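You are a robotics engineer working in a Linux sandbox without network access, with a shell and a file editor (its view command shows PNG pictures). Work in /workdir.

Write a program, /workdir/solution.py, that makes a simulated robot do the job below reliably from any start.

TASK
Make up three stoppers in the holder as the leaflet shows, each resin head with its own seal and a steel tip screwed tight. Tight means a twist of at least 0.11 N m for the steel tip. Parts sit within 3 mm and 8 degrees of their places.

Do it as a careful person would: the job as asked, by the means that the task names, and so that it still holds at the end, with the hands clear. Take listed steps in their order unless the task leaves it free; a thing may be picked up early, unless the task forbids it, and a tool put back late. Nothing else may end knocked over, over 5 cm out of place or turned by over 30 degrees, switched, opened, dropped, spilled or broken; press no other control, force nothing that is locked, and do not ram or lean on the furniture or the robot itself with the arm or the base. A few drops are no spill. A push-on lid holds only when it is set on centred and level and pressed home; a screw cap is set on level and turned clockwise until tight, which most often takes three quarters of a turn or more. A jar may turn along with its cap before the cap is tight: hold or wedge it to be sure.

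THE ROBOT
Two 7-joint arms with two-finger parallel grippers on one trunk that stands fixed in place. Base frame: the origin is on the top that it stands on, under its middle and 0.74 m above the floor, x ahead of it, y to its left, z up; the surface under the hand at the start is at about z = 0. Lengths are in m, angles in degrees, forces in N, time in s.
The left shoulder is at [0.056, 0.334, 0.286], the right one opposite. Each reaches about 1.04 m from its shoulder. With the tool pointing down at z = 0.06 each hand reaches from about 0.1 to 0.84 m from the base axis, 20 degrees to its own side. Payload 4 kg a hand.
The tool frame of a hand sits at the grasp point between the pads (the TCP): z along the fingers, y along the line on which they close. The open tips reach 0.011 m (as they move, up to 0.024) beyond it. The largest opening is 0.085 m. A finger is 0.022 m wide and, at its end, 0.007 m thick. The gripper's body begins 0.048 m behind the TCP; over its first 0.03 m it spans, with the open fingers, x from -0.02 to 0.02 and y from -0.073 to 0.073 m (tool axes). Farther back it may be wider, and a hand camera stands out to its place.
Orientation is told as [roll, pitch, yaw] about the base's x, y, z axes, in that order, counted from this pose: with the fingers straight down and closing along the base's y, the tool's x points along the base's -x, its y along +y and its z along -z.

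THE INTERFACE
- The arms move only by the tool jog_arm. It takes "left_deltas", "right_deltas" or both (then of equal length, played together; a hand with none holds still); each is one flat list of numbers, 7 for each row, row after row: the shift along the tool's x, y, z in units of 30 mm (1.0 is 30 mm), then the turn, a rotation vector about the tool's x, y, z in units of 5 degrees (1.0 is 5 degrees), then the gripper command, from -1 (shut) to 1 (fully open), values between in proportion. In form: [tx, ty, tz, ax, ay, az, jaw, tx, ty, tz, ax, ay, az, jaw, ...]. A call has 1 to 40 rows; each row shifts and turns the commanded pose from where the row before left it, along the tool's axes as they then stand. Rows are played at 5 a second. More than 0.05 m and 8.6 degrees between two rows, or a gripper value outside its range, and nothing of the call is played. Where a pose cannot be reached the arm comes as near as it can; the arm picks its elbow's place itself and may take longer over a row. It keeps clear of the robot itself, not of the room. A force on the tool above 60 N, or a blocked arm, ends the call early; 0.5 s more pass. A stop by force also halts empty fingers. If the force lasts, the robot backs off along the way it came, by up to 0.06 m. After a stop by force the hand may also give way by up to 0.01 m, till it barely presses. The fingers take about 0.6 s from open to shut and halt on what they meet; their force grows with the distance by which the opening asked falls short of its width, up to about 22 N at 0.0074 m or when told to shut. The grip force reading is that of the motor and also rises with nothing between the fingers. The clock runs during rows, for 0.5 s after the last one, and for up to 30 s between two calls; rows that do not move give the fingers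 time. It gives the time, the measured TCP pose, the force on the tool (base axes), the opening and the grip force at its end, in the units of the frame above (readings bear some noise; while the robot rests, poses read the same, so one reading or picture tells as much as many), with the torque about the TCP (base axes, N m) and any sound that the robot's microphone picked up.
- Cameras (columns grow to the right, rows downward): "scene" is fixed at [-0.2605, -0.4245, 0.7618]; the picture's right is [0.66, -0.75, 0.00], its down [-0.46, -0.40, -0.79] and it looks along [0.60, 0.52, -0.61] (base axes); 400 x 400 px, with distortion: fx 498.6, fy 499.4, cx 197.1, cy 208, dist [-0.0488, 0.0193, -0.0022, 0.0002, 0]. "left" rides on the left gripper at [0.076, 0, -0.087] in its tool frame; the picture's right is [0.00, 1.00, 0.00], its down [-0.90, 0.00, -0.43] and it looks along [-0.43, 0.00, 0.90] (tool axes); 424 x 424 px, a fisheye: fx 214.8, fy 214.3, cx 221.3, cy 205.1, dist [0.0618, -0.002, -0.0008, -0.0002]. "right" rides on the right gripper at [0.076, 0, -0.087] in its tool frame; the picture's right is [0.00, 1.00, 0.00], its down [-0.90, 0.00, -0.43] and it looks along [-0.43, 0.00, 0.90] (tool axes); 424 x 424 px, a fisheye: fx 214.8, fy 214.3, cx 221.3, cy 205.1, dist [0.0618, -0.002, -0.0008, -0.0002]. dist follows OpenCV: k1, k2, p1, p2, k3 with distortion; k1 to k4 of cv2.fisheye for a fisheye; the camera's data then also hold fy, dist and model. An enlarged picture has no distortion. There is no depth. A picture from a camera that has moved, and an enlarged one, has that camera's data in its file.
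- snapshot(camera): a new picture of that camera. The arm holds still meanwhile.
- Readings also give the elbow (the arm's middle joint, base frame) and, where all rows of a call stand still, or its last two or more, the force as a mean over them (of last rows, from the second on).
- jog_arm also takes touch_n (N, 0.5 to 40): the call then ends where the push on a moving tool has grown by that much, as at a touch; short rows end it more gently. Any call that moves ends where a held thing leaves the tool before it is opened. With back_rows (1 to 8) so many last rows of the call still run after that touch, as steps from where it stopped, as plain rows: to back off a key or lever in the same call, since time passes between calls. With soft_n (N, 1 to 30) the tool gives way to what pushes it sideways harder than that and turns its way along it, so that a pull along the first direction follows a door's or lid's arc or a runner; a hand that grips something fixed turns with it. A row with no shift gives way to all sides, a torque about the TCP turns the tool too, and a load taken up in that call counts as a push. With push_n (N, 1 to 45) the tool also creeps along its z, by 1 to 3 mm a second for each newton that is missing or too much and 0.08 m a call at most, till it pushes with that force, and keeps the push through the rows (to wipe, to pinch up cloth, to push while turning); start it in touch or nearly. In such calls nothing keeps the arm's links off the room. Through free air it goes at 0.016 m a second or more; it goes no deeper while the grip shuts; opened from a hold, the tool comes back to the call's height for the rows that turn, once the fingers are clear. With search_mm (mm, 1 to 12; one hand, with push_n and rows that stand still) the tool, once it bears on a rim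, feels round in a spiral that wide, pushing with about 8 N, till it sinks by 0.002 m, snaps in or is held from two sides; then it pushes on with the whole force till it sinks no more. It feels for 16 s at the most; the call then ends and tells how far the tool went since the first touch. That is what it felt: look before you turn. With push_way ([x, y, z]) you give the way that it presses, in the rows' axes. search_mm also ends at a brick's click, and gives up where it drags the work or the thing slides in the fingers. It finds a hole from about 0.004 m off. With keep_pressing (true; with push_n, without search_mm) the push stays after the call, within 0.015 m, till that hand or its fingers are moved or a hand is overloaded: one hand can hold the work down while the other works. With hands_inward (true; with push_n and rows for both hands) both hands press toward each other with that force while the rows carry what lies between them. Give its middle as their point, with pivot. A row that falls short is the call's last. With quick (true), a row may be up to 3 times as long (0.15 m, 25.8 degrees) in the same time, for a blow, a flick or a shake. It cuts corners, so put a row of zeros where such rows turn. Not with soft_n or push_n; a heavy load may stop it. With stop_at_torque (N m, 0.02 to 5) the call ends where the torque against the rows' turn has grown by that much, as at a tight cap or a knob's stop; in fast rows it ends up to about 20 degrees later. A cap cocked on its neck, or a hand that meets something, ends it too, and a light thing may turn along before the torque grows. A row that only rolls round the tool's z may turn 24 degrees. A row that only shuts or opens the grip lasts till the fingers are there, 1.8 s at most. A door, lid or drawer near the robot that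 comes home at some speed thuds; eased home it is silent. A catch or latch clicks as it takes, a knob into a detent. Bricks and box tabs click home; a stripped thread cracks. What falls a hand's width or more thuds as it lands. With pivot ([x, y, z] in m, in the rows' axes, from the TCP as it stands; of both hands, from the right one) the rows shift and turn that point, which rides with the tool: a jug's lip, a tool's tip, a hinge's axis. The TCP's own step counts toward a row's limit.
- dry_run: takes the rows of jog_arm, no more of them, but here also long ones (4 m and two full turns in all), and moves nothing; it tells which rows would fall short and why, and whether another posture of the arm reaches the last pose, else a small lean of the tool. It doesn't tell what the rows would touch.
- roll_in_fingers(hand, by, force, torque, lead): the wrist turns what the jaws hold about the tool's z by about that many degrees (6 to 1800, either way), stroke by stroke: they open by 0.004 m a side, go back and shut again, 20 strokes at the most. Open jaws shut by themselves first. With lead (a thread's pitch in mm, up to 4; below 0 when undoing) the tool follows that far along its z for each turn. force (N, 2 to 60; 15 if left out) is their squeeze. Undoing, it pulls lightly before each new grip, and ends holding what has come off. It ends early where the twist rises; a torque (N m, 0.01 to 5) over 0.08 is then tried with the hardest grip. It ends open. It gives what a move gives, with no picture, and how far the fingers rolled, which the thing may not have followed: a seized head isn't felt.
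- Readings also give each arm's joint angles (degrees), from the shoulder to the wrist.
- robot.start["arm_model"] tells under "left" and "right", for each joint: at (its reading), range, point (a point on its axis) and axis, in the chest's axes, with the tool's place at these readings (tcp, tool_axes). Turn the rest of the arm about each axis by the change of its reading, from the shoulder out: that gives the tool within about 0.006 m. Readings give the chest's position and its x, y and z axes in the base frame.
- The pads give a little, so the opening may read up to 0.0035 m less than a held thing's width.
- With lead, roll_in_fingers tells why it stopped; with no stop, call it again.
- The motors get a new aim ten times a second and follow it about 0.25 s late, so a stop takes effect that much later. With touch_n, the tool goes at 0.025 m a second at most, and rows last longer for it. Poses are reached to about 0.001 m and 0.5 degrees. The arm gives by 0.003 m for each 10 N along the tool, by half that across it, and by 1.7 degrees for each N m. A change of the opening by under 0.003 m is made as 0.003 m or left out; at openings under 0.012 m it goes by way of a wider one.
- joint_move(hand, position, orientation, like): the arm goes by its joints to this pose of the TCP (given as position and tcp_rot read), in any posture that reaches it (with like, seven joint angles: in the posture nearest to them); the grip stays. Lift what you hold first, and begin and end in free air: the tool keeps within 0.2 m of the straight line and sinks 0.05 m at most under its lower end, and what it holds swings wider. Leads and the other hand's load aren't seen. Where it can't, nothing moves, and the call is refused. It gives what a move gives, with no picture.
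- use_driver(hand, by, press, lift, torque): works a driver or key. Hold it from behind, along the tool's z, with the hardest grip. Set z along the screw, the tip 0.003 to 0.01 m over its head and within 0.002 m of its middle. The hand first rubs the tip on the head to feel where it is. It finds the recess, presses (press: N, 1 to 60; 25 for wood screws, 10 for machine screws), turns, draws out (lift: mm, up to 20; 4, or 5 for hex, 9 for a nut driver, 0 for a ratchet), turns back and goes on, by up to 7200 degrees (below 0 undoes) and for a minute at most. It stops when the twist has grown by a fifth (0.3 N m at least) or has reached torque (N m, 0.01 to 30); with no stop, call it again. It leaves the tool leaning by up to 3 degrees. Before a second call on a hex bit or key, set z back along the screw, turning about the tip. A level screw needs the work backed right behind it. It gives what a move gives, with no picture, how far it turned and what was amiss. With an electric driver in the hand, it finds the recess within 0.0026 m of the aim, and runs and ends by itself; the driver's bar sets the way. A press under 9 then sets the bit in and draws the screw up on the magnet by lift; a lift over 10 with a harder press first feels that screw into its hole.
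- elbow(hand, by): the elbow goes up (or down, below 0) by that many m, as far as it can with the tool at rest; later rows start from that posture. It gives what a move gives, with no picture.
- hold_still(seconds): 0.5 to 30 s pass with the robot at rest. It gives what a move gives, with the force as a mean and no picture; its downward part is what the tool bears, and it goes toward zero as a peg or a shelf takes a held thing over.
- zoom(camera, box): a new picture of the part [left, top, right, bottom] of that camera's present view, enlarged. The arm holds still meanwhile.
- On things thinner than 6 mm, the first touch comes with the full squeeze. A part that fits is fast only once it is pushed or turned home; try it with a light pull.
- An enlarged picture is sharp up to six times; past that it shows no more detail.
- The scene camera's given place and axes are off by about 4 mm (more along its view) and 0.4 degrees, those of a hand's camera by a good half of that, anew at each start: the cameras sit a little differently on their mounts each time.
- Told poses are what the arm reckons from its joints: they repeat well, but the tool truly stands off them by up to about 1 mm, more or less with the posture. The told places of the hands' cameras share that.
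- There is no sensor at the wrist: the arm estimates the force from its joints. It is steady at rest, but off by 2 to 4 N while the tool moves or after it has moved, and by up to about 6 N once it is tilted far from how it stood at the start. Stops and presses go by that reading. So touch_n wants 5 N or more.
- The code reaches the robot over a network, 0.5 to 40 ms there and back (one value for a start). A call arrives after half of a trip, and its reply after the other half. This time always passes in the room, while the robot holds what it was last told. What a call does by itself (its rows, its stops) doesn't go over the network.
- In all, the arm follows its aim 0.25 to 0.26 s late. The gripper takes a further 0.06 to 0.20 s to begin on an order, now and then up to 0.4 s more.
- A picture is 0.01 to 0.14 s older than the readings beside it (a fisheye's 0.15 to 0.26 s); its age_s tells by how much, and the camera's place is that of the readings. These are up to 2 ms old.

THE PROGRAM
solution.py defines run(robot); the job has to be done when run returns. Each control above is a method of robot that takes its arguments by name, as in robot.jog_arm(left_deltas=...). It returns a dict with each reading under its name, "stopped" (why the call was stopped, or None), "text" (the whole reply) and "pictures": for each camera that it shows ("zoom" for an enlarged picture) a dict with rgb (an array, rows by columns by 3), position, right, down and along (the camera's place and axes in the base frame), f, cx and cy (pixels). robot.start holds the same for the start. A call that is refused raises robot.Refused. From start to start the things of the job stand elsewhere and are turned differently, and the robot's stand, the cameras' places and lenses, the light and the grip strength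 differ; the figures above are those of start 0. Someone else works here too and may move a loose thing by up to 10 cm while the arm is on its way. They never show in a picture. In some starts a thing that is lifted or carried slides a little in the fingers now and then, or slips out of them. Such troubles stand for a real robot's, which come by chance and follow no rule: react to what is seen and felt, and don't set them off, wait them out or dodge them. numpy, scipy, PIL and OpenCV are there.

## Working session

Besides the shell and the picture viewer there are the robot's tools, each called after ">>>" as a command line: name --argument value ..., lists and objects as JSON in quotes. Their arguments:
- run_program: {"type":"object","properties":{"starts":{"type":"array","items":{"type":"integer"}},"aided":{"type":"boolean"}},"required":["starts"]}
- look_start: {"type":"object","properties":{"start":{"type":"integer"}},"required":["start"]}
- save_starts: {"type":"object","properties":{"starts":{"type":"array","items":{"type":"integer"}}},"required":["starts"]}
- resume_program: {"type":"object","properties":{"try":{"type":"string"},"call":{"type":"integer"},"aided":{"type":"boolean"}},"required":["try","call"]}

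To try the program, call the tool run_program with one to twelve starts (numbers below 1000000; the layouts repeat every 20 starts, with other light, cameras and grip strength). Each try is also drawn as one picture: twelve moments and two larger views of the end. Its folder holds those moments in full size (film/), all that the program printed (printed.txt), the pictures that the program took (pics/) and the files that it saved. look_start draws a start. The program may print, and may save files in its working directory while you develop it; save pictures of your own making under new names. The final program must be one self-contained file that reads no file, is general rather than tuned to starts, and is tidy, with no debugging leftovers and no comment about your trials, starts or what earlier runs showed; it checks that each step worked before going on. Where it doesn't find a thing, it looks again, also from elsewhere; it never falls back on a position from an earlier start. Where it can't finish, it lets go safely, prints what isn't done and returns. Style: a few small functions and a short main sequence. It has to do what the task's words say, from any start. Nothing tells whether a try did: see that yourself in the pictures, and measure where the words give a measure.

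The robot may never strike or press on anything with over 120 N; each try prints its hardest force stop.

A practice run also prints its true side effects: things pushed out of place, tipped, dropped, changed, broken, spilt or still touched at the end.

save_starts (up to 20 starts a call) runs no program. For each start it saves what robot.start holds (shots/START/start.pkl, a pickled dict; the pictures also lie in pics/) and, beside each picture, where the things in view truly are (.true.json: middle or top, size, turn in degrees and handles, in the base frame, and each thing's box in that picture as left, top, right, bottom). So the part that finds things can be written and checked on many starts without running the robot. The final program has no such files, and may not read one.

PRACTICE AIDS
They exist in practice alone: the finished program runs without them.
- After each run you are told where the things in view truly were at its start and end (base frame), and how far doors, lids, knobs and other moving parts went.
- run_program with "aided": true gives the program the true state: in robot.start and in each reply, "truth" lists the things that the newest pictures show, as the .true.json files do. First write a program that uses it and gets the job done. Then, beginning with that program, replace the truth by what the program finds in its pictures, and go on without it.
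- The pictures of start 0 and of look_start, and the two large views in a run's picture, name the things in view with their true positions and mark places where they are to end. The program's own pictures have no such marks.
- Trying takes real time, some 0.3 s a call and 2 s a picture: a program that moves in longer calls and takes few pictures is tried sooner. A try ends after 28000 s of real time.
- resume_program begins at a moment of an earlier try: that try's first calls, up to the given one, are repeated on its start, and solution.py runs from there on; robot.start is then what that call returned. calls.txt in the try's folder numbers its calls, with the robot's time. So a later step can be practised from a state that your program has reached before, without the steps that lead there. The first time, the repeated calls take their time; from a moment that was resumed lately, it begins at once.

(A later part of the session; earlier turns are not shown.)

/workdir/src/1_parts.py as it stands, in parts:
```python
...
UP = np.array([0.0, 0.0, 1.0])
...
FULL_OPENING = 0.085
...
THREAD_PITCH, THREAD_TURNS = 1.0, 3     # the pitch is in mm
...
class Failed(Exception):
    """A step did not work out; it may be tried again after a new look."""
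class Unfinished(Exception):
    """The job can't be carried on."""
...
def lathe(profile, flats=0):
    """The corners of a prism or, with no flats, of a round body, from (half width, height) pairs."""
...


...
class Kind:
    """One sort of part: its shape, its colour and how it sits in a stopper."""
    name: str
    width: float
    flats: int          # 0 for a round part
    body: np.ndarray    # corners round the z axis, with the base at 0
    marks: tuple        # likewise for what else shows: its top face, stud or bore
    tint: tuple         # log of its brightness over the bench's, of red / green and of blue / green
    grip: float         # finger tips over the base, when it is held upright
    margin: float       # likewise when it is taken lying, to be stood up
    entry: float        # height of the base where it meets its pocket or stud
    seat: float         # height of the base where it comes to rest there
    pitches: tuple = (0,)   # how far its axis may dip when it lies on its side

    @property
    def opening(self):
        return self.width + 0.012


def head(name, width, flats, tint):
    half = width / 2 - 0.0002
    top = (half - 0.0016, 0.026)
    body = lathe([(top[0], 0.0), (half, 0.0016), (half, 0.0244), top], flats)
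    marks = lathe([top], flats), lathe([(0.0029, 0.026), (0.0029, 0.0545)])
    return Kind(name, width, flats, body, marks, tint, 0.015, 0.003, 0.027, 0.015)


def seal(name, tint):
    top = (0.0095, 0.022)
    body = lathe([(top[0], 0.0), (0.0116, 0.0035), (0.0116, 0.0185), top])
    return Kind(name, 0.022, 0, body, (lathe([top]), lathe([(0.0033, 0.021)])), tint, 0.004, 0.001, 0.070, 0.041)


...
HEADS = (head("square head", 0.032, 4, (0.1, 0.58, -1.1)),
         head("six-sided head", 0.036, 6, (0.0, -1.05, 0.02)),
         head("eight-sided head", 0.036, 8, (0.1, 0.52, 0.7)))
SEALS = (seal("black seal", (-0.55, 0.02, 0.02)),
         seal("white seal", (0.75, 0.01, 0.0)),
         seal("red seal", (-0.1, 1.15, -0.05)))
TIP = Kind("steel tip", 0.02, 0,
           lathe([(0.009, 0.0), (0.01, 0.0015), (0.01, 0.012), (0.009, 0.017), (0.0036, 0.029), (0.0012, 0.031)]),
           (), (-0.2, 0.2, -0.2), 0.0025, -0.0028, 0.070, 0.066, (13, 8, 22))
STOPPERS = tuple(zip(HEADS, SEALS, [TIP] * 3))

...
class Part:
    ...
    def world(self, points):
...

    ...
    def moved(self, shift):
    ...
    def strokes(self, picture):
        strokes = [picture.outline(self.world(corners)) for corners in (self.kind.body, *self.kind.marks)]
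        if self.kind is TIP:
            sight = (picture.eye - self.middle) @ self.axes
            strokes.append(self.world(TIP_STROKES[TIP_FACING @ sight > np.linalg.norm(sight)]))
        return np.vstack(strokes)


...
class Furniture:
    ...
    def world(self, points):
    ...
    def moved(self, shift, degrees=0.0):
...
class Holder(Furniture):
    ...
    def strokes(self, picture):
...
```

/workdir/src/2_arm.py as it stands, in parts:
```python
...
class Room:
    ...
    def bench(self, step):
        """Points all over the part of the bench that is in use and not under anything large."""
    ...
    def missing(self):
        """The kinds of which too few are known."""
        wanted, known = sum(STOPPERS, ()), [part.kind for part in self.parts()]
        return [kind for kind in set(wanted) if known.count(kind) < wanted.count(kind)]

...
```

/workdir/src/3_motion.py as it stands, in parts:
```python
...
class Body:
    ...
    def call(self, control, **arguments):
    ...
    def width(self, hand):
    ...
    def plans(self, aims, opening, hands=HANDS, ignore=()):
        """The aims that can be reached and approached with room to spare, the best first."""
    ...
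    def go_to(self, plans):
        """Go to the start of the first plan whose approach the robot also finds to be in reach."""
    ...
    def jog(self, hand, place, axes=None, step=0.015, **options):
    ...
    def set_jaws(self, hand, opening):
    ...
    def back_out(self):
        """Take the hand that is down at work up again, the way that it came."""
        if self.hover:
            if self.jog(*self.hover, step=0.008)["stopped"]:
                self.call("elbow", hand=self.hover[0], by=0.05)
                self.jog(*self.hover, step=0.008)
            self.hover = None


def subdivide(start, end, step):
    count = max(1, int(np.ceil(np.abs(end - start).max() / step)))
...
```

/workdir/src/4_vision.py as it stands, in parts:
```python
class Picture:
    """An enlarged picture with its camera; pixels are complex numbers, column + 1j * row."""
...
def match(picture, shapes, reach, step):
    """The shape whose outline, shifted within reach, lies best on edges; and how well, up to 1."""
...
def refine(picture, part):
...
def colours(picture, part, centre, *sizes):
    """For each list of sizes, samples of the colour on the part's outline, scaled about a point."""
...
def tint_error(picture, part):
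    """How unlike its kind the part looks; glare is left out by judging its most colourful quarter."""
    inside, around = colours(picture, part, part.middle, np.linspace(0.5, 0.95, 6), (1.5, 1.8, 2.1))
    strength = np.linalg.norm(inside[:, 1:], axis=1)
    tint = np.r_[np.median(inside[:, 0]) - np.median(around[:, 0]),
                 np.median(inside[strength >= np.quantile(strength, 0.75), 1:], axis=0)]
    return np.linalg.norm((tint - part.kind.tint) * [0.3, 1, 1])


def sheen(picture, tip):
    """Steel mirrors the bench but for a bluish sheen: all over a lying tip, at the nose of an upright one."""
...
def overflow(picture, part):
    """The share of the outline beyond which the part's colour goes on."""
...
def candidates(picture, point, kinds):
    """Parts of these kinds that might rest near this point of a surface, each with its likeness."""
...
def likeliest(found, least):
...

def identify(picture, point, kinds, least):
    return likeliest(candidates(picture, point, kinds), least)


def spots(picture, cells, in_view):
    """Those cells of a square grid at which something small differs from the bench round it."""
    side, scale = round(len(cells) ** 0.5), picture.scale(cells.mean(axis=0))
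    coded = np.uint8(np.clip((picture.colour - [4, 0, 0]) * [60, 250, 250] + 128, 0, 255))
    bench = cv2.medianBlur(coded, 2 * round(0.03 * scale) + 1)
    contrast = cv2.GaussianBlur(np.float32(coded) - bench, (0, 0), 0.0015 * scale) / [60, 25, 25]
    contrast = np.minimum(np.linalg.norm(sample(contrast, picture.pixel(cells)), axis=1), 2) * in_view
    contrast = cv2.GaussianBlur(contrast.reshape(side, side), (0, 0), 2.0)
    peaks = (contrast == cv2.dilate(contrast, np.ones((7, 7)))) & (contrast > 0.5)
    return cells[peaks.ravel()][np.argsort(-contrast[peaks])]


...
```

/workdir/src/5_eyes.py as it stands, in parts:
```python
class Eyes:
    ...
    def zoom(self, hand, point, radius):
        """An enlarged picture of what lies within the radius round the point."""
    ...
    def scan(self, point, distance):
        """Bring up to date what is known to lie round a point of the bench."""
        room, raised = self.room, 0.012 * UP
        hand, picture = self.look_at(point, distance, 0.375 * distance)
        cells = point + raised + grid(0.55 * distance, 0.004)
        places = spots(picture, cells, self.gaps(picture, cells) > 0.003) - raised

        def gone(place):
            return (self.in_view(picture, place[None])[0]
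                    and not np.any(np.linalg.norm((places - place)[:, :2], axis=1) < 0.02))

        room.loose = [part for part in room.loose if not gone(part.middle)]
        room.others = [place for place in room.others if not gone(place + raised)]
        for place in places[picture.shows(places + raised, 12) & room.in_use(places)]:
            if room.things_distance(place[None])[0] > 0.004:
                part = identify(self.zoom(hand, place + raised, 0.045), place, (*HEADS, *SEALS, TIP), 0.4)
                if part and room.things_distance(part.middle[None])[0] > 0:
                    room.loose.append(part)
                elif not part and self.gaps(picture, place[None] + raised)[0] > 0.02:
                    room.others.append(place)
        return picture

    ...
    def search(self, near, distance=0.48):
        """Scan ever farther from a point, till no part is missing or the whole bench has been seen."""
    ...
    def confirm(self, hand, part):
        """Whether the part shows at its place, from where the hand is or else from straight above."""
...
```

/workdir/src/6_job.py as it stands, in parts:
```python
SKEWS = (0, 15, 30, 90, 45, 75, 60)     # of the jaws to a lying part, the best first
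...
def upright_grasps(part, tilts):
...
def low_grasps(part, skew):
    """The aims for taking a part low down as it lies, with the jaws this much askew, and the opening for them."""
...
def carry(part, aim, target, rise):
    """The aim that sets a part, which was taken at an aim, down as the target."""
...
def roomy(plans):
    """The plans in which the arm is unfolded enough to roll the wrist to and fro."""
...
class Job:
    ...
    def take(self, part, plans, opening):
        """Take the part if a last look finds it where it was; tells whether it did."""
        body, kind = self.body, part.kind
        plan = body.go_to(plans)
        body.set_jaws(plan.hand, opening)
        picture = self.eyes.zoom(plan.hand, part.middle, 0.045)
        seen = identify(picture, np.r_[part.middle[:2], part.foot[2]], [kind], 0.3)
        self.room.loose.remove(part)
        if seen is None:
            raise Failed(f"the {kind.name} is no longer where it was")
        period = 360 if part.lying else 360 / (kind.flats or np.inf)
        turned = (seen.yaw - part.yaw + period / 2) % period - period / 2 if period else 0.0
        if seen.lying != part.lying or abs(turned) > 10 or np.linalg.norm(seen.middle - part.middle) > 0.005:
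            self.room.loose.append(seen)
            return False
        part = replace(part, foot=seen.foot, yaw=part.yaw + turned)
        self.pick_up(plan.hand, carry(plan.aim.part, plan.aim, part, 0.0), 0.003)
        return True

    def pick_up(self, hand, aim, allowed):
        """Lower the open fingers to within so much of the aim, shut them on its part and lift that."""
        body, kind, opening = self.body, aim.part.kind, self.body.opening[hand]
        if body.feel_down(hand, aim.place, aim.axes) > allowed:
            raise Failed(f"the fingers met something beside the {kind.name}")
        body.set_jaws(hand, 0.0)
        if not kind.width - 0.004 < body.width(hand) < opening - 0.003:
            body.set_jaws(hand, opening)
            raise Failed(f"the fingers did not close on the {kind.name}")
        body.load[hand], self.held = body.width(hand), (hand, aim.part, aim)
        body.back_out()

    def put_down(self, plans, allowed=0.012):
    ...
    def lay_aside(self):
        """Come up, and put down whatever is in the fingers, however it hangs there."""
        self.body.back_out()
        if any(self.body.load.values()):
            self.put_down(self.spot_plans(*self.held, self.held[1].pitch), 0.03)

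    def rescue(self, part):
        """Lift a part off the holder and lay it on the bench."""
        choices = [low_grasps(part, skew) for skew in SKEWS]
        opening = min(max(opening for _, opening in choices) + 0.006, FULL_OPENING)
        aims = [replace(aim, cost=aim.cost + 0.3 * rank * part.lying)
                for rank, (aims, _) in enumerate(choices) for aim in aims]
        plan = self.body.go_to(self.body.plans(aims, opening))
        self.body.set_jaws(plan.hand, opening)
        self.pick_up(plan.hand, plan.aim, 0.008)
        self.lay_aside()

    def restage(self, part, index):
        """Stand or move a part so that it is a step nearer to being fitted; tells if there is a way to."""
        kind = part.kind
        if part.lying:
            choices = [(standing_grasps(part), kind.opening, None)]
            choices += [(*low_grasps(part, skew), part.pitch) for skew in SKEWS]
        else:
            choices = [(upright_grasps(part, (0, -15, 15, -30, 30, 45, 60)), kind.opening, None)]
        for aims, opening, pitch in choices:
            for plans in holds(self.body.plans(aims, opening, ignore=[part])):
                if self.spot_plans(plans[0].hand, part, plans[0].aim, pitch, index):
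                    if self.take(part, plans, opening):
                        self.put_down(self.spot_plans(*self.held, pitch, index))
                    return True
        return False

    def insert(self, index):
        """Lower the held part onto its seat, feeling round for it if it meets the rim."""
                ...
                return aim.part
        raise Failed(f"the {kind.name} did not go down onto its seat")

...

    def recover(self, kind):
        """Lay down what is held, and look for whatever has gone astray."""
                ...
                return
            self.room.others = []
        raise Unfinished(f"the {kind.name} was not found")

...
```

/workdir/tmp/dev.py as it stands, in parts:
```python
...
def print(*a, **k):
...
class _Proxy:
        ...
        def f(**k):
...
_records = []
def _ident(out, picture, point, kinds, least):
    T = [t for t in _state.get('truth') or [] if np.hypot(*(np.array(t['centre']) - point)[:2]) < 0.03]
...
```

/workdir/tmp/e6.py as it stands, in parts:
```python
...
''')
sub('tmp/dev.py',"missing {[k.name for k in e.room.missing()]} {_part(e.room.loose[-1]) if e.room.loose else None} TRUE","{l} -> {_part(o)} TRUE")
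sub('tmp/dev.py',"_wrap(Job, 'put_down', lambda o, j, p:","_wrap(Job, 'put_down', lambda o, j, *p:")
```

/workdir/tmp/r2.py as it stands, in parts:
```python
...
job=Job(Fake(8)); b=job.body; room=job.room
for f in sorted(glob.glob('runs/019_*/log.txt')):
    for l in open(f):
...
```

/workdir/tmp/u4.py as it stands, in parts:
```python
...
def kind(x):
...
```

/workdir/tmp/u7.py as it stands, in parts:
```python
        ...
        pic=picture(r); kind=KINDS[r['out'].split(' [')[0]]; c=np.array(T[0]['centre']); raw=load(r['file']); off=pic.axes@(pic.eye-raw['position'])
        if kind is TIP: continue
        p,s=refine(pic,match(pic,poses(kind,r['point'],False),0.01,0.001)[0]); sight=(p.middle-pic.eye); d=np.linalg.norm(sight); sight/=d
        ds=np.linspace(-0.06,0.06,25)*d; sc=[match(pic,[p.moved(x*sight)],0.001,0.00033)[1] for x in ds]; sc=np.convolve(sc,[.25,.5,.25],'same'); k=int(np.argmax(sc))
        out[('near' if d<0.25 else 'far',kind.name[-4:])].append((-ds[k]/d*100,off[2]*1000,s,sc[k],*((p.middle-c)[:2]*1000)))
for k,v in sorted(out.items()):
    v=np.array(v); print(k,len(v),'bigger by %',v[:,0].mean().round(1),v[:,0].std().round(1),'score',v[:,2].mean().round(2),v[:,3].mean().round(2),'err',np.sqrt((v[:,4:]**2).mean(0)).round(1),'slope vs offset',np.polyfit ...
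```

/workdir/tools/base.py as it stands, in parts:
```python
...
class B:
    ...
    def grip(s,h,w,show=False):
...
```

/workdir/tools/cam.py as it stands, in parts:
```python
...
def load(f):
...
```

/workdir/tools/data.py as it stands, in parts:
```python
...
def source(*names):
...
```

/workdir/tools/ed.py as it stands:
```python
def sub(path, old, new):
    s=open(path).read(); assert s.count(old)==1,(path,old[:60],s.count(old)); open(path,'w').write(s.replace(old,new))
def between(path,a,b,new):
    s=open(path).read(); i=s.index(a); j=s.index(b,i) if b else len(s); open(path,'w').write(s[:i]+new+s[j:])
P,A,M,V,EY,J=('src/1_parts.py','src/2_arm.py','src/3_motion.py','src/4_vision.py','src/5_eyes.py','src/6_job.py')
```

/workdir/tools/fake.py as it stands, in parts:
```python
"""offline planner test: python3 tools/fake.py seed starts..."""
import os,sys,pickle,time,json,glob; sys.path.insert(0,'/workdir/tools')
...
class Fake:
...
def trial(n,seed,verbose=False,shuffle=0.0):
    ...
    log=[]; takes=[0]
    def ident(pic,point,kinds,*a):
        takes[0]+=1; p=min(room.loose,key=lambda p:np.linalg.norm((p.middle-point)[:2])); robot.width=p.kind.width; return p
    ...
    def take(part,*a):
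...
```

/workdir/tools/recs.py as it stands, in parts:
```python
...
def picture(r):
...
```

```bash
cd /workdir; python3 tools/grips.py runs/022_start16; for s in 14 16 19; do echo == $s; grep -e SEARCH_HOLDER runs/022_start$s/log.txt | sed -e 's/cpu.*//' -e 's/-sided//g' -e 's/SEARCH_HOLDER/SH/' -e "s/('square re[^)]*), //" | cut -c1-200 | head -12; done; grep "IDENTIFY at \[2[67].*, [34][0-9]\.[0-9], 0" runs/022_start19/log.txt | cut -c1-150 | head; awk -F'[][]' '$2>500' runs/022_start19/log.txt | grep SCAN | cut -c1-60 | head -5; grep -n "DROP black" runs/022_start19/log.txt
```

```text
022_start16 h0@36:SLIP1 h0@38:X h0@37:SLIP1 h0@36 h0@36:X h0@36 h0@36:SLIP2 hL0@22 hL-22@25 h0@36:SLIP3 h0@37 s0@27:X sL-22@26 s0@28 s-15@28:SLIP3 s-15@29 s0@27:X sL-38@25 sL-25@26 s-15@28 tL-22@26 tL-33@26 t0@25:X tL-33@26:SLIP1 tL-35@26:SLIP3 tL-33@26 t0@25 tL0@24 tL-30@26 t0@26:X tL0@24 tL-38@27:SLIP2 tL-35@26 t0@26:SLIP1 tL-30@26 t0@26 tL0@24 tL-33@26 t0@25:X tL-30@27:SLIP2 tL0@24:SLIP1 tL0@24 tL-33@26 t0@26
== 14
[268] SH eight head 0.25 -> None TRUE [('six', [320.0, 25.0, 43.0], 0), ('eight-sid', [316.0, -42.0, 46.0], 40)] 
[447] SH eight head 0.1 -> None TRUE [('six', [320.0, 25.0, 43.0], 0), ('eight-sid', [316.0, -42.0, 46.0], 40)] 
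== 16
[227] SH square head 0.25 -> square head [312.8, -88.4, 39.0] yaw 0 pitch None TRUE [('six', [332.0, 119.0, 28.0], 0), ('eight-sid', [447.0, 36.0, 28.0], 0)] 
[359] SH square head 0.25 -> None TRUE [('six', [332.0, 119.0, 28.0], 0), ('eight-sid', [447.0, 36.0, 28.0], 0)] 
[513] SH six head 0.25 -> six head [319.9, -176.5, 39.0] yaw 0 pitch None TRUE [('six', [320.0, -175.0, 43.0], 0), ('eight-sid', [447.0, 36.0, 28.0], 0)] 
== 19
[215] SH square head 0.25 -> square head [310.7, -42.2, 39.0] yaw 0 pitch None TRUE [('six', [404.0, -50.0, 28.0], 0), ('eight-sid', [375.0, 120.0, 28.0], 0)] 
[393] SH six head 0.25 -> six head [319.4, -125.5, 43.8] yaw 261 pitch 0 TRUE [('six', [317.0, -139.0, 33.0], 90), ('eight-sid', [375.0, 120.0, 28.0], 0)] 
[627] SH black seal 0.25 -> None TRUE [('ribbed se', [266.0, 41.0, 11.0], 90), ('ribbed se', [396.0, -184.0, 11.0], 0), ('ribbed se', [236.0, -27.0, 11.0], 0)] 
[800] SH black seal 0.1 -> black seal [316.4, -26.5, 37.5] yaw 267 pitch 0 TRUE [('ribbed se', [266.0, 41.0, 11.0], 90), ('ribbed se', [396.0, -184.0, 11.0], 0), ('ribbed se', [236.0, -27.0, 11.0], 0)
[923] SH black seal 0.25 -> None TRUE [('ribbed se', [266.0, 41.0, 11.0], 90), ('ribbed se', [396.0, -184.0, 11.0], 0), ('ribbed se', [236.0, -27.0, 11.0], 0)] 
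[1070] SH black seal 0.1 -> black seal [318.7, -79.9, 37.5] yaw 90 pitch 0 TRUE [('ribbed se', [266.0, 41.0, 11.0], 90), ('ribbed se', [396.0, -184.0, 11.0], 0), ('ribbed se', [236.0, -27.0, 11.0], 0)
[1211] SH black seal 0.25 -> None TRUE [('ribbed se', [266.0, 41.0, 11.0], 90), ('ribbed se', [396.0, -184.0, 11.0], 0), ('ribbed se', [236.0, -27.0, 11.0], 0)] 
[1361] SH black seal 0.1 -> None TRUE [('ribbed se', [266.0, 41.0, 11.0], 90), ('ribbed se', [396.0, -184.0, 11.0], 0), ('ribbed se', [236.0, -27.0, 11.0], 0)] 
[480] IDENTIFY at [266.9, 38.5, 0.0] -> steel tip [270.6, 34.1, 8.8] yaw 273 pitch 22 score 0.44 TRUE ribbed seal [266.0, 41.0, 11.0] -84.0 90 cpu 0.6
[505] SCAN [444.9, -76.5, 0.0] 0.42 missing ['black seal'] o
[511] SCAN [19.9, 123.5, 0.0] 0.42 missing ['black seal'] ot
[516] SCAN [419.9, 248.5, 0.0] 0.42 missing ['black seal'] o
[520] SCAN [469.9, -451.5, 0.0] 0.42 missing ['black seal'] 
[523] SCAN [519.9, -26.5, 0.0] 0.42 missing ['black seal'] o
402:[476] PRINT Trying again: TEST DROP black seal 0.01.
```

```bash
cd /workdir && cat tools/recs.py | head -20; cat > tools/zp.py <<'EOF'
"""zp(run, call) -> Picture of the last zoom at or before that call (calibration offsets from the log)"""
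import sys,re,glob,json; sys.path.insert(0,'/workdir/tools')
import numpy as np,cv2
from data import source
source(); from sol import *
def zooms(r): return [(int(re.match(r'\s*(\d+)',l)[1]),l) for l in open(r+'/calls.txt') if 'zoom' in l]
def zp(r,call,back=0):
    zi=zooms(r); k=max(i for i,(n,_) in enumerate(zi) if n<=call)-back; f=sorted(glob.glob(r+'/pics/*zoom.png'),key=lambda f:int(f.split('/')[-1].split('_')[0]))[k]
    d=json.load(open(f[:-4]+'.json')); d={k:(np.array(v) if isinstance(v,list) else v) for k,v in d.items()}; d['rgb']=cv2.imread(f)[...,::-1]
    cal=[l for l in open(r+'/log.txt') if 'CALIBRATE' in l][0]; off=np.array(eval(re.search(r'(\[\[.*\]\])',cal)[1]))/1000
    p=Picture(d,off[0 if 'left' in zi[k][1] else 1]); p.rgb=d['rgb']; p.file=f; return p
def parts(pic,pt,kinds,n=3):
    for part,l in sorted(candidates(pic,np.array(pt),kinds),key=lambda x:-x[1])[:n]:
        s=refine(pic,part)[1]; print(f'  {part.kind.name} {np.round(part.middle*1000)} yaw {part.yaw:.0f} pitch {part.pitch} like {l:.2f} outline {s:.2f} tint {tint_error(pic,part):.2f} over {overflow(pic,part):.2f} sheen {sheen(pic,part):.2f}')
EOF
grep zoom runs/022_start14/calls.txt | tail -1 | cut -c1-100; python3 - <<'EOF'
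import sys; sys.path.insert(0,'tools')
from zp import *
ims=[]
for r,c in (('runs/022_start14',268),('runs/022_start14',447),('runs/021_start14',275)):
    p=zp(r,c); ims.append(p.rgb); print(r,c); parts(p,[0.32,-0.047,0.026],[HEADS[2]],2)
p=zp('runs/022_start19',480); ims.append(p.rgb); parts(p,[0.2669,0.0385,0],[SEALS[0],TIP],7)
cv2.imwrite('tmp/a.png',np.hstack([cv2.resize(i[...,::-1],(300,300)) for i in ims]))
EOF
```

```text
import sys; sys.path.insert(0,'/workdir/tmp')
from t1 import *
def recs(runs):
    for run in runs:
        F=sorted(glob.glob(run+'/pics/*zoom.png'),key=lambda f:int(f.split('/')[-1].split('_')[0]))
        for r in json.load(open(run+'/records.json')):
            if 'zoom' in r and r['zoom']<len(F): r['file']=F[r['zoom']]; r['run']=run[5:]; r['point']=np.array(r['point']); yield r
def picture(r):
    p=Picture(load(r['file']),np.zeros(3)); p.eye=np.array(r['eye']); return p
def crop(r,pic,c,shapes=(),half=0.028,size=260):
    im=np.clip(cv2.imread(r['file'])*1.5,0,255).astype(np.uint8); p=pic.pixel(np.array(c)[None])[0]; k=size/2/(pic.scale(np.array(c))*half)
    im=cv2.warpAffine(im,np.float32([[k,0,size/2-p.real*k],[0,k,size/2-p.imag*k]]),(size,size),flags=cv2.INTER_CUBIC)
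    for shape,col in zip(shapes,((0,255,0),(0,0,255))):
        for a,b in (pic.pixel(shape.strokes(pic))-p)*k+size/2*(1+1j): cv2.line(im,(int(a.real*16),int(a.imag*16)),(int(b.real*16),int(b.imag*16)),col,1,cv2.LINE_AA,4)
    return im
KINDS={k.name:k for k in (*HEADS,*SEALS,TIP)}
447 722.6 s zoom
runs/022_start14 268
  eight-sided head [320. -50.  39.] yaw 39 pitch None like -0.00 outline 0.25 tint 0.40 over 0.07 sheen -0.30
  eight-sided head [314. -44.  44.] yaw 128 pitch 0 like -0.08 outline 0.21 tint 0.39 over 0.17 sheen 0.03
runs/022_start14 447
  eight-sided head [316. -45.  39.] yaw 39 pitch None like 0.02 outline 0.28 tint 0.41 over 0.07 sheen -0.30
  eight-sided head [314. -42.  44.] yaw 132 pitch 0 like -0.07 outline 0.23 tint 0.40 over 0.15 sheen 0.03
runs/021_start14 275
  eight-sided head [312. -44.  39.] yaw 19 pitch None like 0.17 outline 0.35 tint 0.38 over 0.00 sheen -0.30
  eight-sided head [314. -47.  44.] yaw 293 pitch 0 like -0.07 outline 0.17 tint 0.36 over 0.12 sheen 0.03
  steel tip [267.  45.   9.] yaw 99 pitch 8 like 0.43 outline 0.41 tint 0.21 over 0.20 sheen 0.03
  steel tip [270.  33.   9.] yaw 277 pitch 13 like 0.42 outline 0.40 tint 0.18 over 0.20 sheen 0.03
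  steel tip [270.  34.   9.] yaw 276 pitch 22 like 0.42 outline 0.41 tint 0.21 over 0.17 sheen 0.03
  black seal [269.  39.  12.] yaw 4 pitch 0 like 0.39 outline 0.46 tint 0.25 over 0.03 sheen 0.03
  steel tip [270.  42.   9.] yaw 68 pitch 13 like 0.19 outline 0.26 tint 0.23 over 0.10 sheen 0.03
  steel tip [272.  39.  16.] yaw 0 pitch None like 0.09 outline 0.32 tint 0.24 over 0.30 sheen -0.20
  steel tip [265.  42.   9.] yaw 160 pitch 8 like 0.08 outline 0.09 tint 0.23 over 0.10 sheen 0.03
```

View /workdir/tmp/a.png

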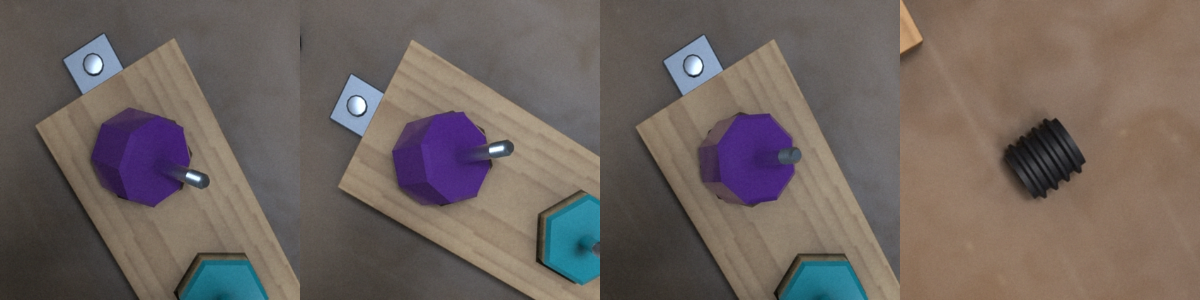

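```bash
cd /workdir && cat > tmp/e7.py <<'EOF'
import sys; sys.path.insert(0,'tools')
from ed import *
sub(P,'''    marks: tuple        # likewise for what else shows: its top face, stud or bore
''','''    marks: tuple        # likewise for what else shows: its top face, stud or bore
    lines: tuple        # strokes on its surface, and for each a vector: it shows where that times the sight is over 1
''')
sub(P,'return Kind(name, width, flats, body, marks, tint,','return Kind(name, width, flats, body, marks, (), tint,')
between(P,'def seal(name','HEADS = ','''def ring(radius, height):
    corners = lathe([(radius, height)])
    return np.stack([corners, np.roll(corners, 1, 0)], 1)


def seal(name, tint):
    top = (0.0095, 0.022)
    body = lathe([(top[0], 0.0), (0.0116, 0.0035), (0.0116, 0.0185), top])
    ribs = np.vstack([ring(0.011, height) for height in (0.006, 0.011, 0.016)])
    return Kind(name, 0.022, 0, body, (lathe([top]), lathe([(0.0033, 0.021)])), (ribs, ribs[:, 0] * [120, 120, 0]),
                tint, 0.004, 0.001, 0.070, 0.041)


def steel_tip():
    body = lathe([(0.009, 0.0), (0.01, 0.0015), (0.01, 0.012), (0.009, 0.017), (0.0036, 0.029), (0.0012, 0.031)])
    knurl, bore = np.stack([lathe([(0.01, 0.002)]), lathe([(0.01, 0.0115)])], 1), ring(0.0032, 0.0)
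    lines = np.vstack([knurl, bore]), np.vstack([knurl[:, 0] * [140, 140, 0], np.tile(-3 * UP, (len(bore), 1))])
    return Kind("steel tip", 0.02, 0, body, (), lines, (-0.2, 0.2, -0.2), 0.0025, -0.0028, 0.070, 0.066, (13, 8, 22))


''')
between(P,'TIP = Kind(','STOPPERS =','TIP = steel_tip()\n')
between(P,'''        if self.kind is TIP:
            sight''','''        return np.vstack(strokes)''','''        if self.kind.lines:
            (lines, facing), sight = self.kind.lines, (picture.eye - self.middle) @ self.axes
            strokes.append(self.world(lines[facing @ sight > np.linalg.norm(sight)]))
''')
sub(V,'''    return np.linalg.norm((tint - part.kind.tint) * [0.3, 1, 1])''','''    return np.linalg.norm((tint - part.kind.tint) * [0.1 if part.kind in HEADS else 0.3, 1, 1])''')
between(V,'def identify(','def spots(','''def identify(picture, point, kinds, least, unlikely=()):
    found = candidates(picture, point, kinds)
    return likeliest([(part, score - 0.08 * (part.kind in unlikely)) for part, score in found], least)


''')
sub(EY,'''                part = identify(self.zoom(hand, place + raised, 0.045), place, (*HEADS, *SEALS, TIP), 0.4)
''','''                part = identify(self.zoom(hand, place + raised, 0.045), place, KINDS, 0.4,
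                                unlikely=set(KINDS) - set(room.missing()))
''')
sub(P,'STOPPERS = ','KINDS = (*HEADS, *SEALS, TIP)\nSTOPPERS = ')
sub(A,'for kind in set(wanted) if','for kind in KINDS if')
sub(M,'''        if self.hover:
            if self.jog(*self.hover, step=0.008)["stopped"]:
                self.call("elbow", hand=self.hover[0], by=0.05)
                self.jog(*self.hover, step=0.008)
''','''        if self.hover:
            hand, place = self.hover
            if not (self.load[hand] or self.opening[hand]):
                self.set_jaws(hand, self.width(hand) + 0.008)
            if self.jog(hand, place, step=0.008)["stopped"]:
                self.call("elbow", hand=hand, by=0.05)
                self.jog(hand, place, step=0.008)
''')
sub(M,'the way that it came."""','the way that it came, with nothing in it but its load."""')
sub(J,'''        self.pick_up(plan.hand, carry(plan.aim.part, plan.aim, part, 0.0), 0.003)
''','''        self.grip(plan.hand, carry(plan.aim.part, plan.aim, part, 0.0))
        body.back_out()
''')
sub(J,'''    def pick_up(self, hand, aim, allowed):
        """Lower the open fingers to within so much of the aim, shut them on its part and lift that."""''','''    def grip(self, hand, aim, allowed=0.003):
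        """Lower the open fingers to within so much of the aim, and shut them on its part."""''')
sub(J,'''(hand, aim.part, aim)
        body.back_out()
''','''(hand, aim.part, aim)
''')
sub(J,'self.held[1].pitch), 0.03)','self.held[1].pitch), np.inf)')
between(J,'    def rescue(','    def restage(','''    def grip_unseen(self, plans, opening, allowed):
        plan = self.body.go_to(plans)
        self.body.set_jaws(plan.hand, opening)
        self.grip(plan.hand, plan.aim, allowed)

    def grip_tip(self, tip):
        """Take hold of a tip that is on its stud, ready to roll it."""
        self.grip_unseen(roomy(self.body.plans(upright_grasps(tip, [0]), TIP.opening)), TIP.opening, 0.003)

    def rescue(self, part):
        """Take a part off the holder, however it rests there, and lay it on the bench."""
        if part.kind is TIP and not part.lying and part.foot[2] > TIP.seat - 0.001:
            self.grip_tip(part)
            self.unscrew()
        else:
            choices = [low_grasps(part, skew) for skew in SKEWS]
            opening = min(max(opening for _, opening in choices) + 0.006, FULL_OPENING)
            aims = [replace(aim, cost=aim.cost + 0.3 * rank * part.lying)
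                    for rank, (aims, _) in enumerate(choices) for aim in aims]
            self.grip_unseen(self.body.plans(aims, opening), opening, 0.008)
        self.lay_aside()

''')
between(J,'''        raise Failed(f"the {kind.name} did not go down''','    def recover(','''        if kind is TIP:
            self.unscrew()
        raise Failed(f"the {kind.name} did not go down onto its seat")

    def roll(self, degrees, **options):
        """Roll the held tip along its thread; tells how far, and why the rolling stopped."""
        hand = self.held[0]
        self.body.load[hand] = 0.0
        reply = self.body.call("roll_in_fingers", hand=hand, by=degrees,
                               lead=float(np.sign(degrees) * THREAD_PITCH), **options)
        if "shut on nothing" in reply["text"]:
            raise Failed("the steel tip has left its stud")
        return reply.get("fingers rolled", 0.0), reply["stopped"] or ""

    def screw_tight(self, tip):
        """Roll the tip down its whole thread, till the twist is well over the 0.11 N m that count as tight."""
        turned = 0.0
        for torque in (0.16, 0.16, 0.15, 0.14, 0.13):
            degrees, stop = self.roll(900, torque=torque)
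            turned += degrees
            if "rose to the torque" in stop:
                if turned > 200 * THREAD_TURNS:
                    return
                break
            if stop:
                self.body.back_out()
                self.grip_tip(tip)
        self.unscrew()
        raise Failed("the steel tip did not run down its thread")

    def unscrew(self):
        """Roll the held tip off its stud, so that it can be lifted without the rest of the stopper."""
        if "come off" not in self.roll(-1500)[1]:
            raise Failed("the steel tip did not come off its stud")
        self.body.load[self.held[0]] = self.body.width(self.held[0])

    def fit(self, part, plans, index):
        if not self.take(part, plans, part.kind.opening):
            return
        seated = self.insert(index)
        if part.kind is TIP:
            self.screw_tight(seated)
            seated = seated.moved(-THREAD_TURNS * THREAD_PITCH / 1000 * UP)
        self.body.set_jaws(self.held[0], part.kind.opening)
        self.body.back_out()
        self.room.fitted[index].append(seated)
        if not self.eyes.confirm(self.held[0], seated):
            self.room.fitted[index].remove(seated)
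            raise Failed(f"the {part.kind.name} is not on its seat")

''')
sub(J,'''            self.room.others = []
        raise Unfinished(f"the {kind.name} was not found")''','''            self.room.loose, self.room.others = [], []
        raise Unfinished(f"the {kind.name} was not found")''')
sub('tmp/dev.py','def _ident(out, picture, point, kinds, least):','def _ident(out, picture, point, kinds, least, **k):')
sub('tools/fake.py','def ident(pic,point,kinds,*a)','def ident(pic,point,kinds,*a,**k)')
EOF
python3 tmp/e7.py; python3 tools/fake.py 1 9; cat > tmp/s1.py <<'EOF'
import sys; sys.path.insert(0,'tools')
from zp import *
import sol
cases=[]
for r in glob.glob('runs/02[12]_*')+['runs/019_start18']:
    for l in open(r+'/log.txt'):
        m=re.match(r'\[(\d+)\] IDENTIFY at (\[.*?\]).*TRUE ribbed seal (\[.*?\]) \S+ (\d+)',l)
        if m and int(m[4])>60 and np.linalg.norm(np.subtract(eval(m[2]),eval(m[3]))[:2])<12: cases.append((zp(r,int(m[1])),np.array(eval(m[2]))/1000,np.array(eval(m[3]))/1000))
print(len(cases))
for hs in ((),(6,11,16),(3.5,8.5,13.5,18.5),(5,7,10,12,15,17),(4.5,7.5,9.5,12.5,14.5,17.5)):
    ribs=np.vstack([ring(0.011,h/1000) for h in hs]) if hs else None
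    kinds=[replace(k,lines=(ribs,ribs[:,0]*[120,120,0]) if hs else ()) for k in SEALS]; out=[]
    for p,pt,t in cases:
        part,l=max(candidates(p,pt,kinds),key=lambda x:x[1]); out.append(f"{part.kind.name[0]}{'' if part.lying else 'U'}{l*100:.0f}/{np.linalg.norm((part.middle-t)[:2])*1000:.0f}")
    print(hs,' '.join(out))
print('tip',[round(100*max(l for _,l in candidates(p,pt,[TIP]))) for p,pt,t in cases])
EOF
python3 tmp/s1.py
```

```text
9 1 ok  takes 12 calls 160 short 0 cpu 15 []
28
() r59/1 r72/1 b47/1 b64/1 b51/1 bU75/2 bU-5/27 w40/1 w74/2 wU69/1 r62/1 r67/2 b-55/17 b50/2 b51/1 r52/2 r63/1 r65/1 rU71/1 w68/2 w73/1 w70/2 wU76/0 r55/1 r45/2 b39/4 b60/1 b64/1
(6, 11, 16) r46/3 r72/1 b33/2 b62/1 b51/1 bU75/2 bU-5/27 w21/4 w74/2 wU69/1 r45/1 r67/2 b-60/18 b27/4 b51/1 r45/2 r63/1 r65/1 rU71/1 w60/2 w70/2 w70/2 wU76/0 r43/1 r45/2 b49/4 b40/2 b64/1
(3.5, 8.5, 13.5, 18.5) r46/2 r72/1 b41/1 b61/1 b51/1 bU75/2 bU-5/27 w39/0 w74/2 wU69/1 r58/1 r67/2 b-69/16 b35/3 b51/1 r46/1 r63/1 r65/1 rU71/1 w60/1 w59/1 w70/2 wU76/0 r50/1 r45/2 b35/4 b48/1 b64/1
(5, 7, 10, 12, 15, 17) r67/2 r72/1 b50/4 b43/1 b51/1 bU75/2 bU-5/27 w42/1 w74/2 wU69/1 r49/1 r67/2 b-73/16 b49/2 b51/1 r60/2 r63/1 r65/1 rU71/1 w44/2 w63/1 w70/2 wU76/0 r50/2 r45/2 b56/4 b36/2 b64/1
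(4.5, 7.5, 9.5, 12.5, 14.5, 17.5) r53/1 r72/1 b45/2 b47/1 b51/1 bU75/2 bU-5/27 w35/0 w74/2 wU69/1 r52/1 r67/2 b-73/16 b36/3 b51/1 r50/2 r66/1 r65/1 rU71/1 w60/1 w69/1 w70/2 wU76/0 r56/1 r45/2 b49/3 b50/1 b64/1
tip [-79, -81, 33, 33, 26, 32, -8, 49, 32, 26, -76, -78, 70, 44, 20, -79, -69, -80, -80, 42, 41, 33, 27, -73, -79, 43, 42, 31]
```

```bash
cd /workdir && cat > tmp/s2.py <<'EOF'
import sys; sys.path.insert(0,'tools')
from zp import *
from multiprocessing import Pool
seals=[replace(k,lines=()) for k in SEALS]
def f(a):
    r,c,pt,name,tilt=a; p=zp(r,c); pt=np.array(pt)/1000
    cs=candidates(p,pt,seals); t=max(candidates(p,pt,[TIP]),key=lambda x:x[1])
    lum=colours(p,t[0],t[0].middle,np.linspace(0.1,0.8,8))[0][:,0]; ar=np.median(colours(p,t[0],t[0].middle,(1.5,1.8,2.1))[0][:,0])
    return name,tilt,max(l for q,l in cs if q.lying),max(l for q,l in cs if not q.lying),t[1],t[0].lying,np.quantile(lum,0.1)-ar,np.quantile(lum,0.9)-ar
A=[]
for r in glob.glob('runs/02[12]_*')+glob.glob('runs/019_*'):
    n=0
    for l in open(r+'/log.txt'):
        m=re.match(r'\[(\d+)\] IDENTIFY at (\[.*?\]).*TRUE (ribbed seal|steel tip) (\[.*?\]) \S+ (\d+)',l)
        if m and l.count('TRUE')==1 and np.linalg.norm(np.subtract(eval(m[2]),eval(m[4]))[:2])<12 and eval(m[4])[2]<18: A.append((r,int(m[1]),eval(m[2]),m[3],int(m[5])))
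with Pool(8) as P: R=P.map(f,A)
pickle=__import__('pickle'); pickle.dump(R,open('tmp/s2.pkl','wb'))
q=lambda x:np.round(np.quantile(x,[0,.03,.1,.5,.9,.97,1]),2)
for name in ('steel tip','ribbed seal'):
  for ly in (0,1):
    X=np.array([x[2:] for x in R if x[0]==name and (x[1]>60)==ly],float); print(name,'lying' if ly else 'up',len(X))
    print('  seal-lying',q(X[:,0]),'\n  seal-up',q(X[:,1]),'\n  tip',q(X[:,2]),'\n  tip-sealL',q(X[:,2]-X[:,0]))
    if ly: Y=X[X[:,2]>0.15]; print('  lum10',q(Y[:,4]),'lum90',q(Y[:,5]))
EOF
nproc; python3 tmp/s2.py
```

```text
2
steel tip up 61
  seal-lying [-0.26 -0.23 -0.2  -0.09  0.08  0.12  0.21] 
  seal-up [-0.24 -0.22 -0.18 -0.11  0.04  0.1   0.2 ] 
  tip [0.38 0.39 0.42 0.52 0.61 0.65 0.68] 
  tip-sealL [0.39 0.43 0.47 0.6  0.7  0.74 0.81]
steel tip lying 199
  seal-lying [-0.88 -0.26 -0.12  0.15  0.26  0.29  0.34] 
  seal-up [-0.93 -0.27 -0.13  0.08  0.16  0.19  0.26] 
  tip [-0.65 -0.09 -0.08  0.58  0.69  0.73  0.75] 
  tip-sealL [-0.04  0.03  0.15  0.4   0.53  0.61  0.75]
  lum10 [-0.89 -0.59 -0.45 -0.29  0.03  0.14  0.31] lum90 [-0.04  0.11  0.22  0.54  1.1   1.24  1.39]
ribbed seal up 135
  seal-lying [-0.27  0.28  0.33  0.39  0.44  0.46  0.55] 
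  seal-up [-0.27  0.5   0.65  0.72  0.81  0.84  0.87] 
  tip [-0.76 -0.71 -0.68  0.18  0.36  0.38  0.42] 
  tip-sealL [-1.23 -1.11 -1.07 -0.16 -0.04  0.07  0.19]
ribbed seal lying 27
  seal-lying [-0.05  0.28  0.39  0.55  0.71  0.73  0.74] 
  seal-up [-0.06 -0.06  0.01  0.27  0.7   0.76  0.76] 
  tip [-0.81 -0.8  -0.8   0.26  0.42  0.45  0.49] 
  tip-sealL [-1.52 -1.46 -1.41 -0.32 -0.05  0.05  0.09]
  lum10 [-1.65 -1.64 -1.63 -1.14 -0.    0.09  0.1 ] lum90 [-1.06 -0.92 -0.7  -0.13  0.79  0.84  0.87]
```

```bash
cd /workdir && wc -l src/*.py && cat tools/build.sh && cat tools/ed.py
```

```text
  223 src/1_parts.py
  161 src/2_arm.py
  230 src/3_motion.py
  190 src/4_vision.py
  148 src/5_eyes.py
  361 src/6_job.py
 1313 total
#!/bin/bash
cd /workdir; if [ "$1" = dev ]; then cat src/*.py tmp/dev.py > solution.py; else cat src/*.py > solution.py; fi; python3 -c "import ast;ast.parse(open('solution.py').read())"; python3 -m pyflakes solution.py 2>/dev/null | head
def sub(path, old, new):
    s=open(path).read(); assert s.count(old)==1,(path,old[:60],s.count(old)); open(path,'w').write(s.replace(old,new))
def between(path,a,b,new):
    s=open(path).read(); i=s.index(a); j=s.index(b,i) if b else len(s); open(path,'w').write(s[:i]+new+s[j:])
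P,A,M,V,EY,J=('src/1_parts.py','src/2_arm.py','src/3_motion.py','src/4_vision.py','src/5_eyes.py','src/6_job.py')
```

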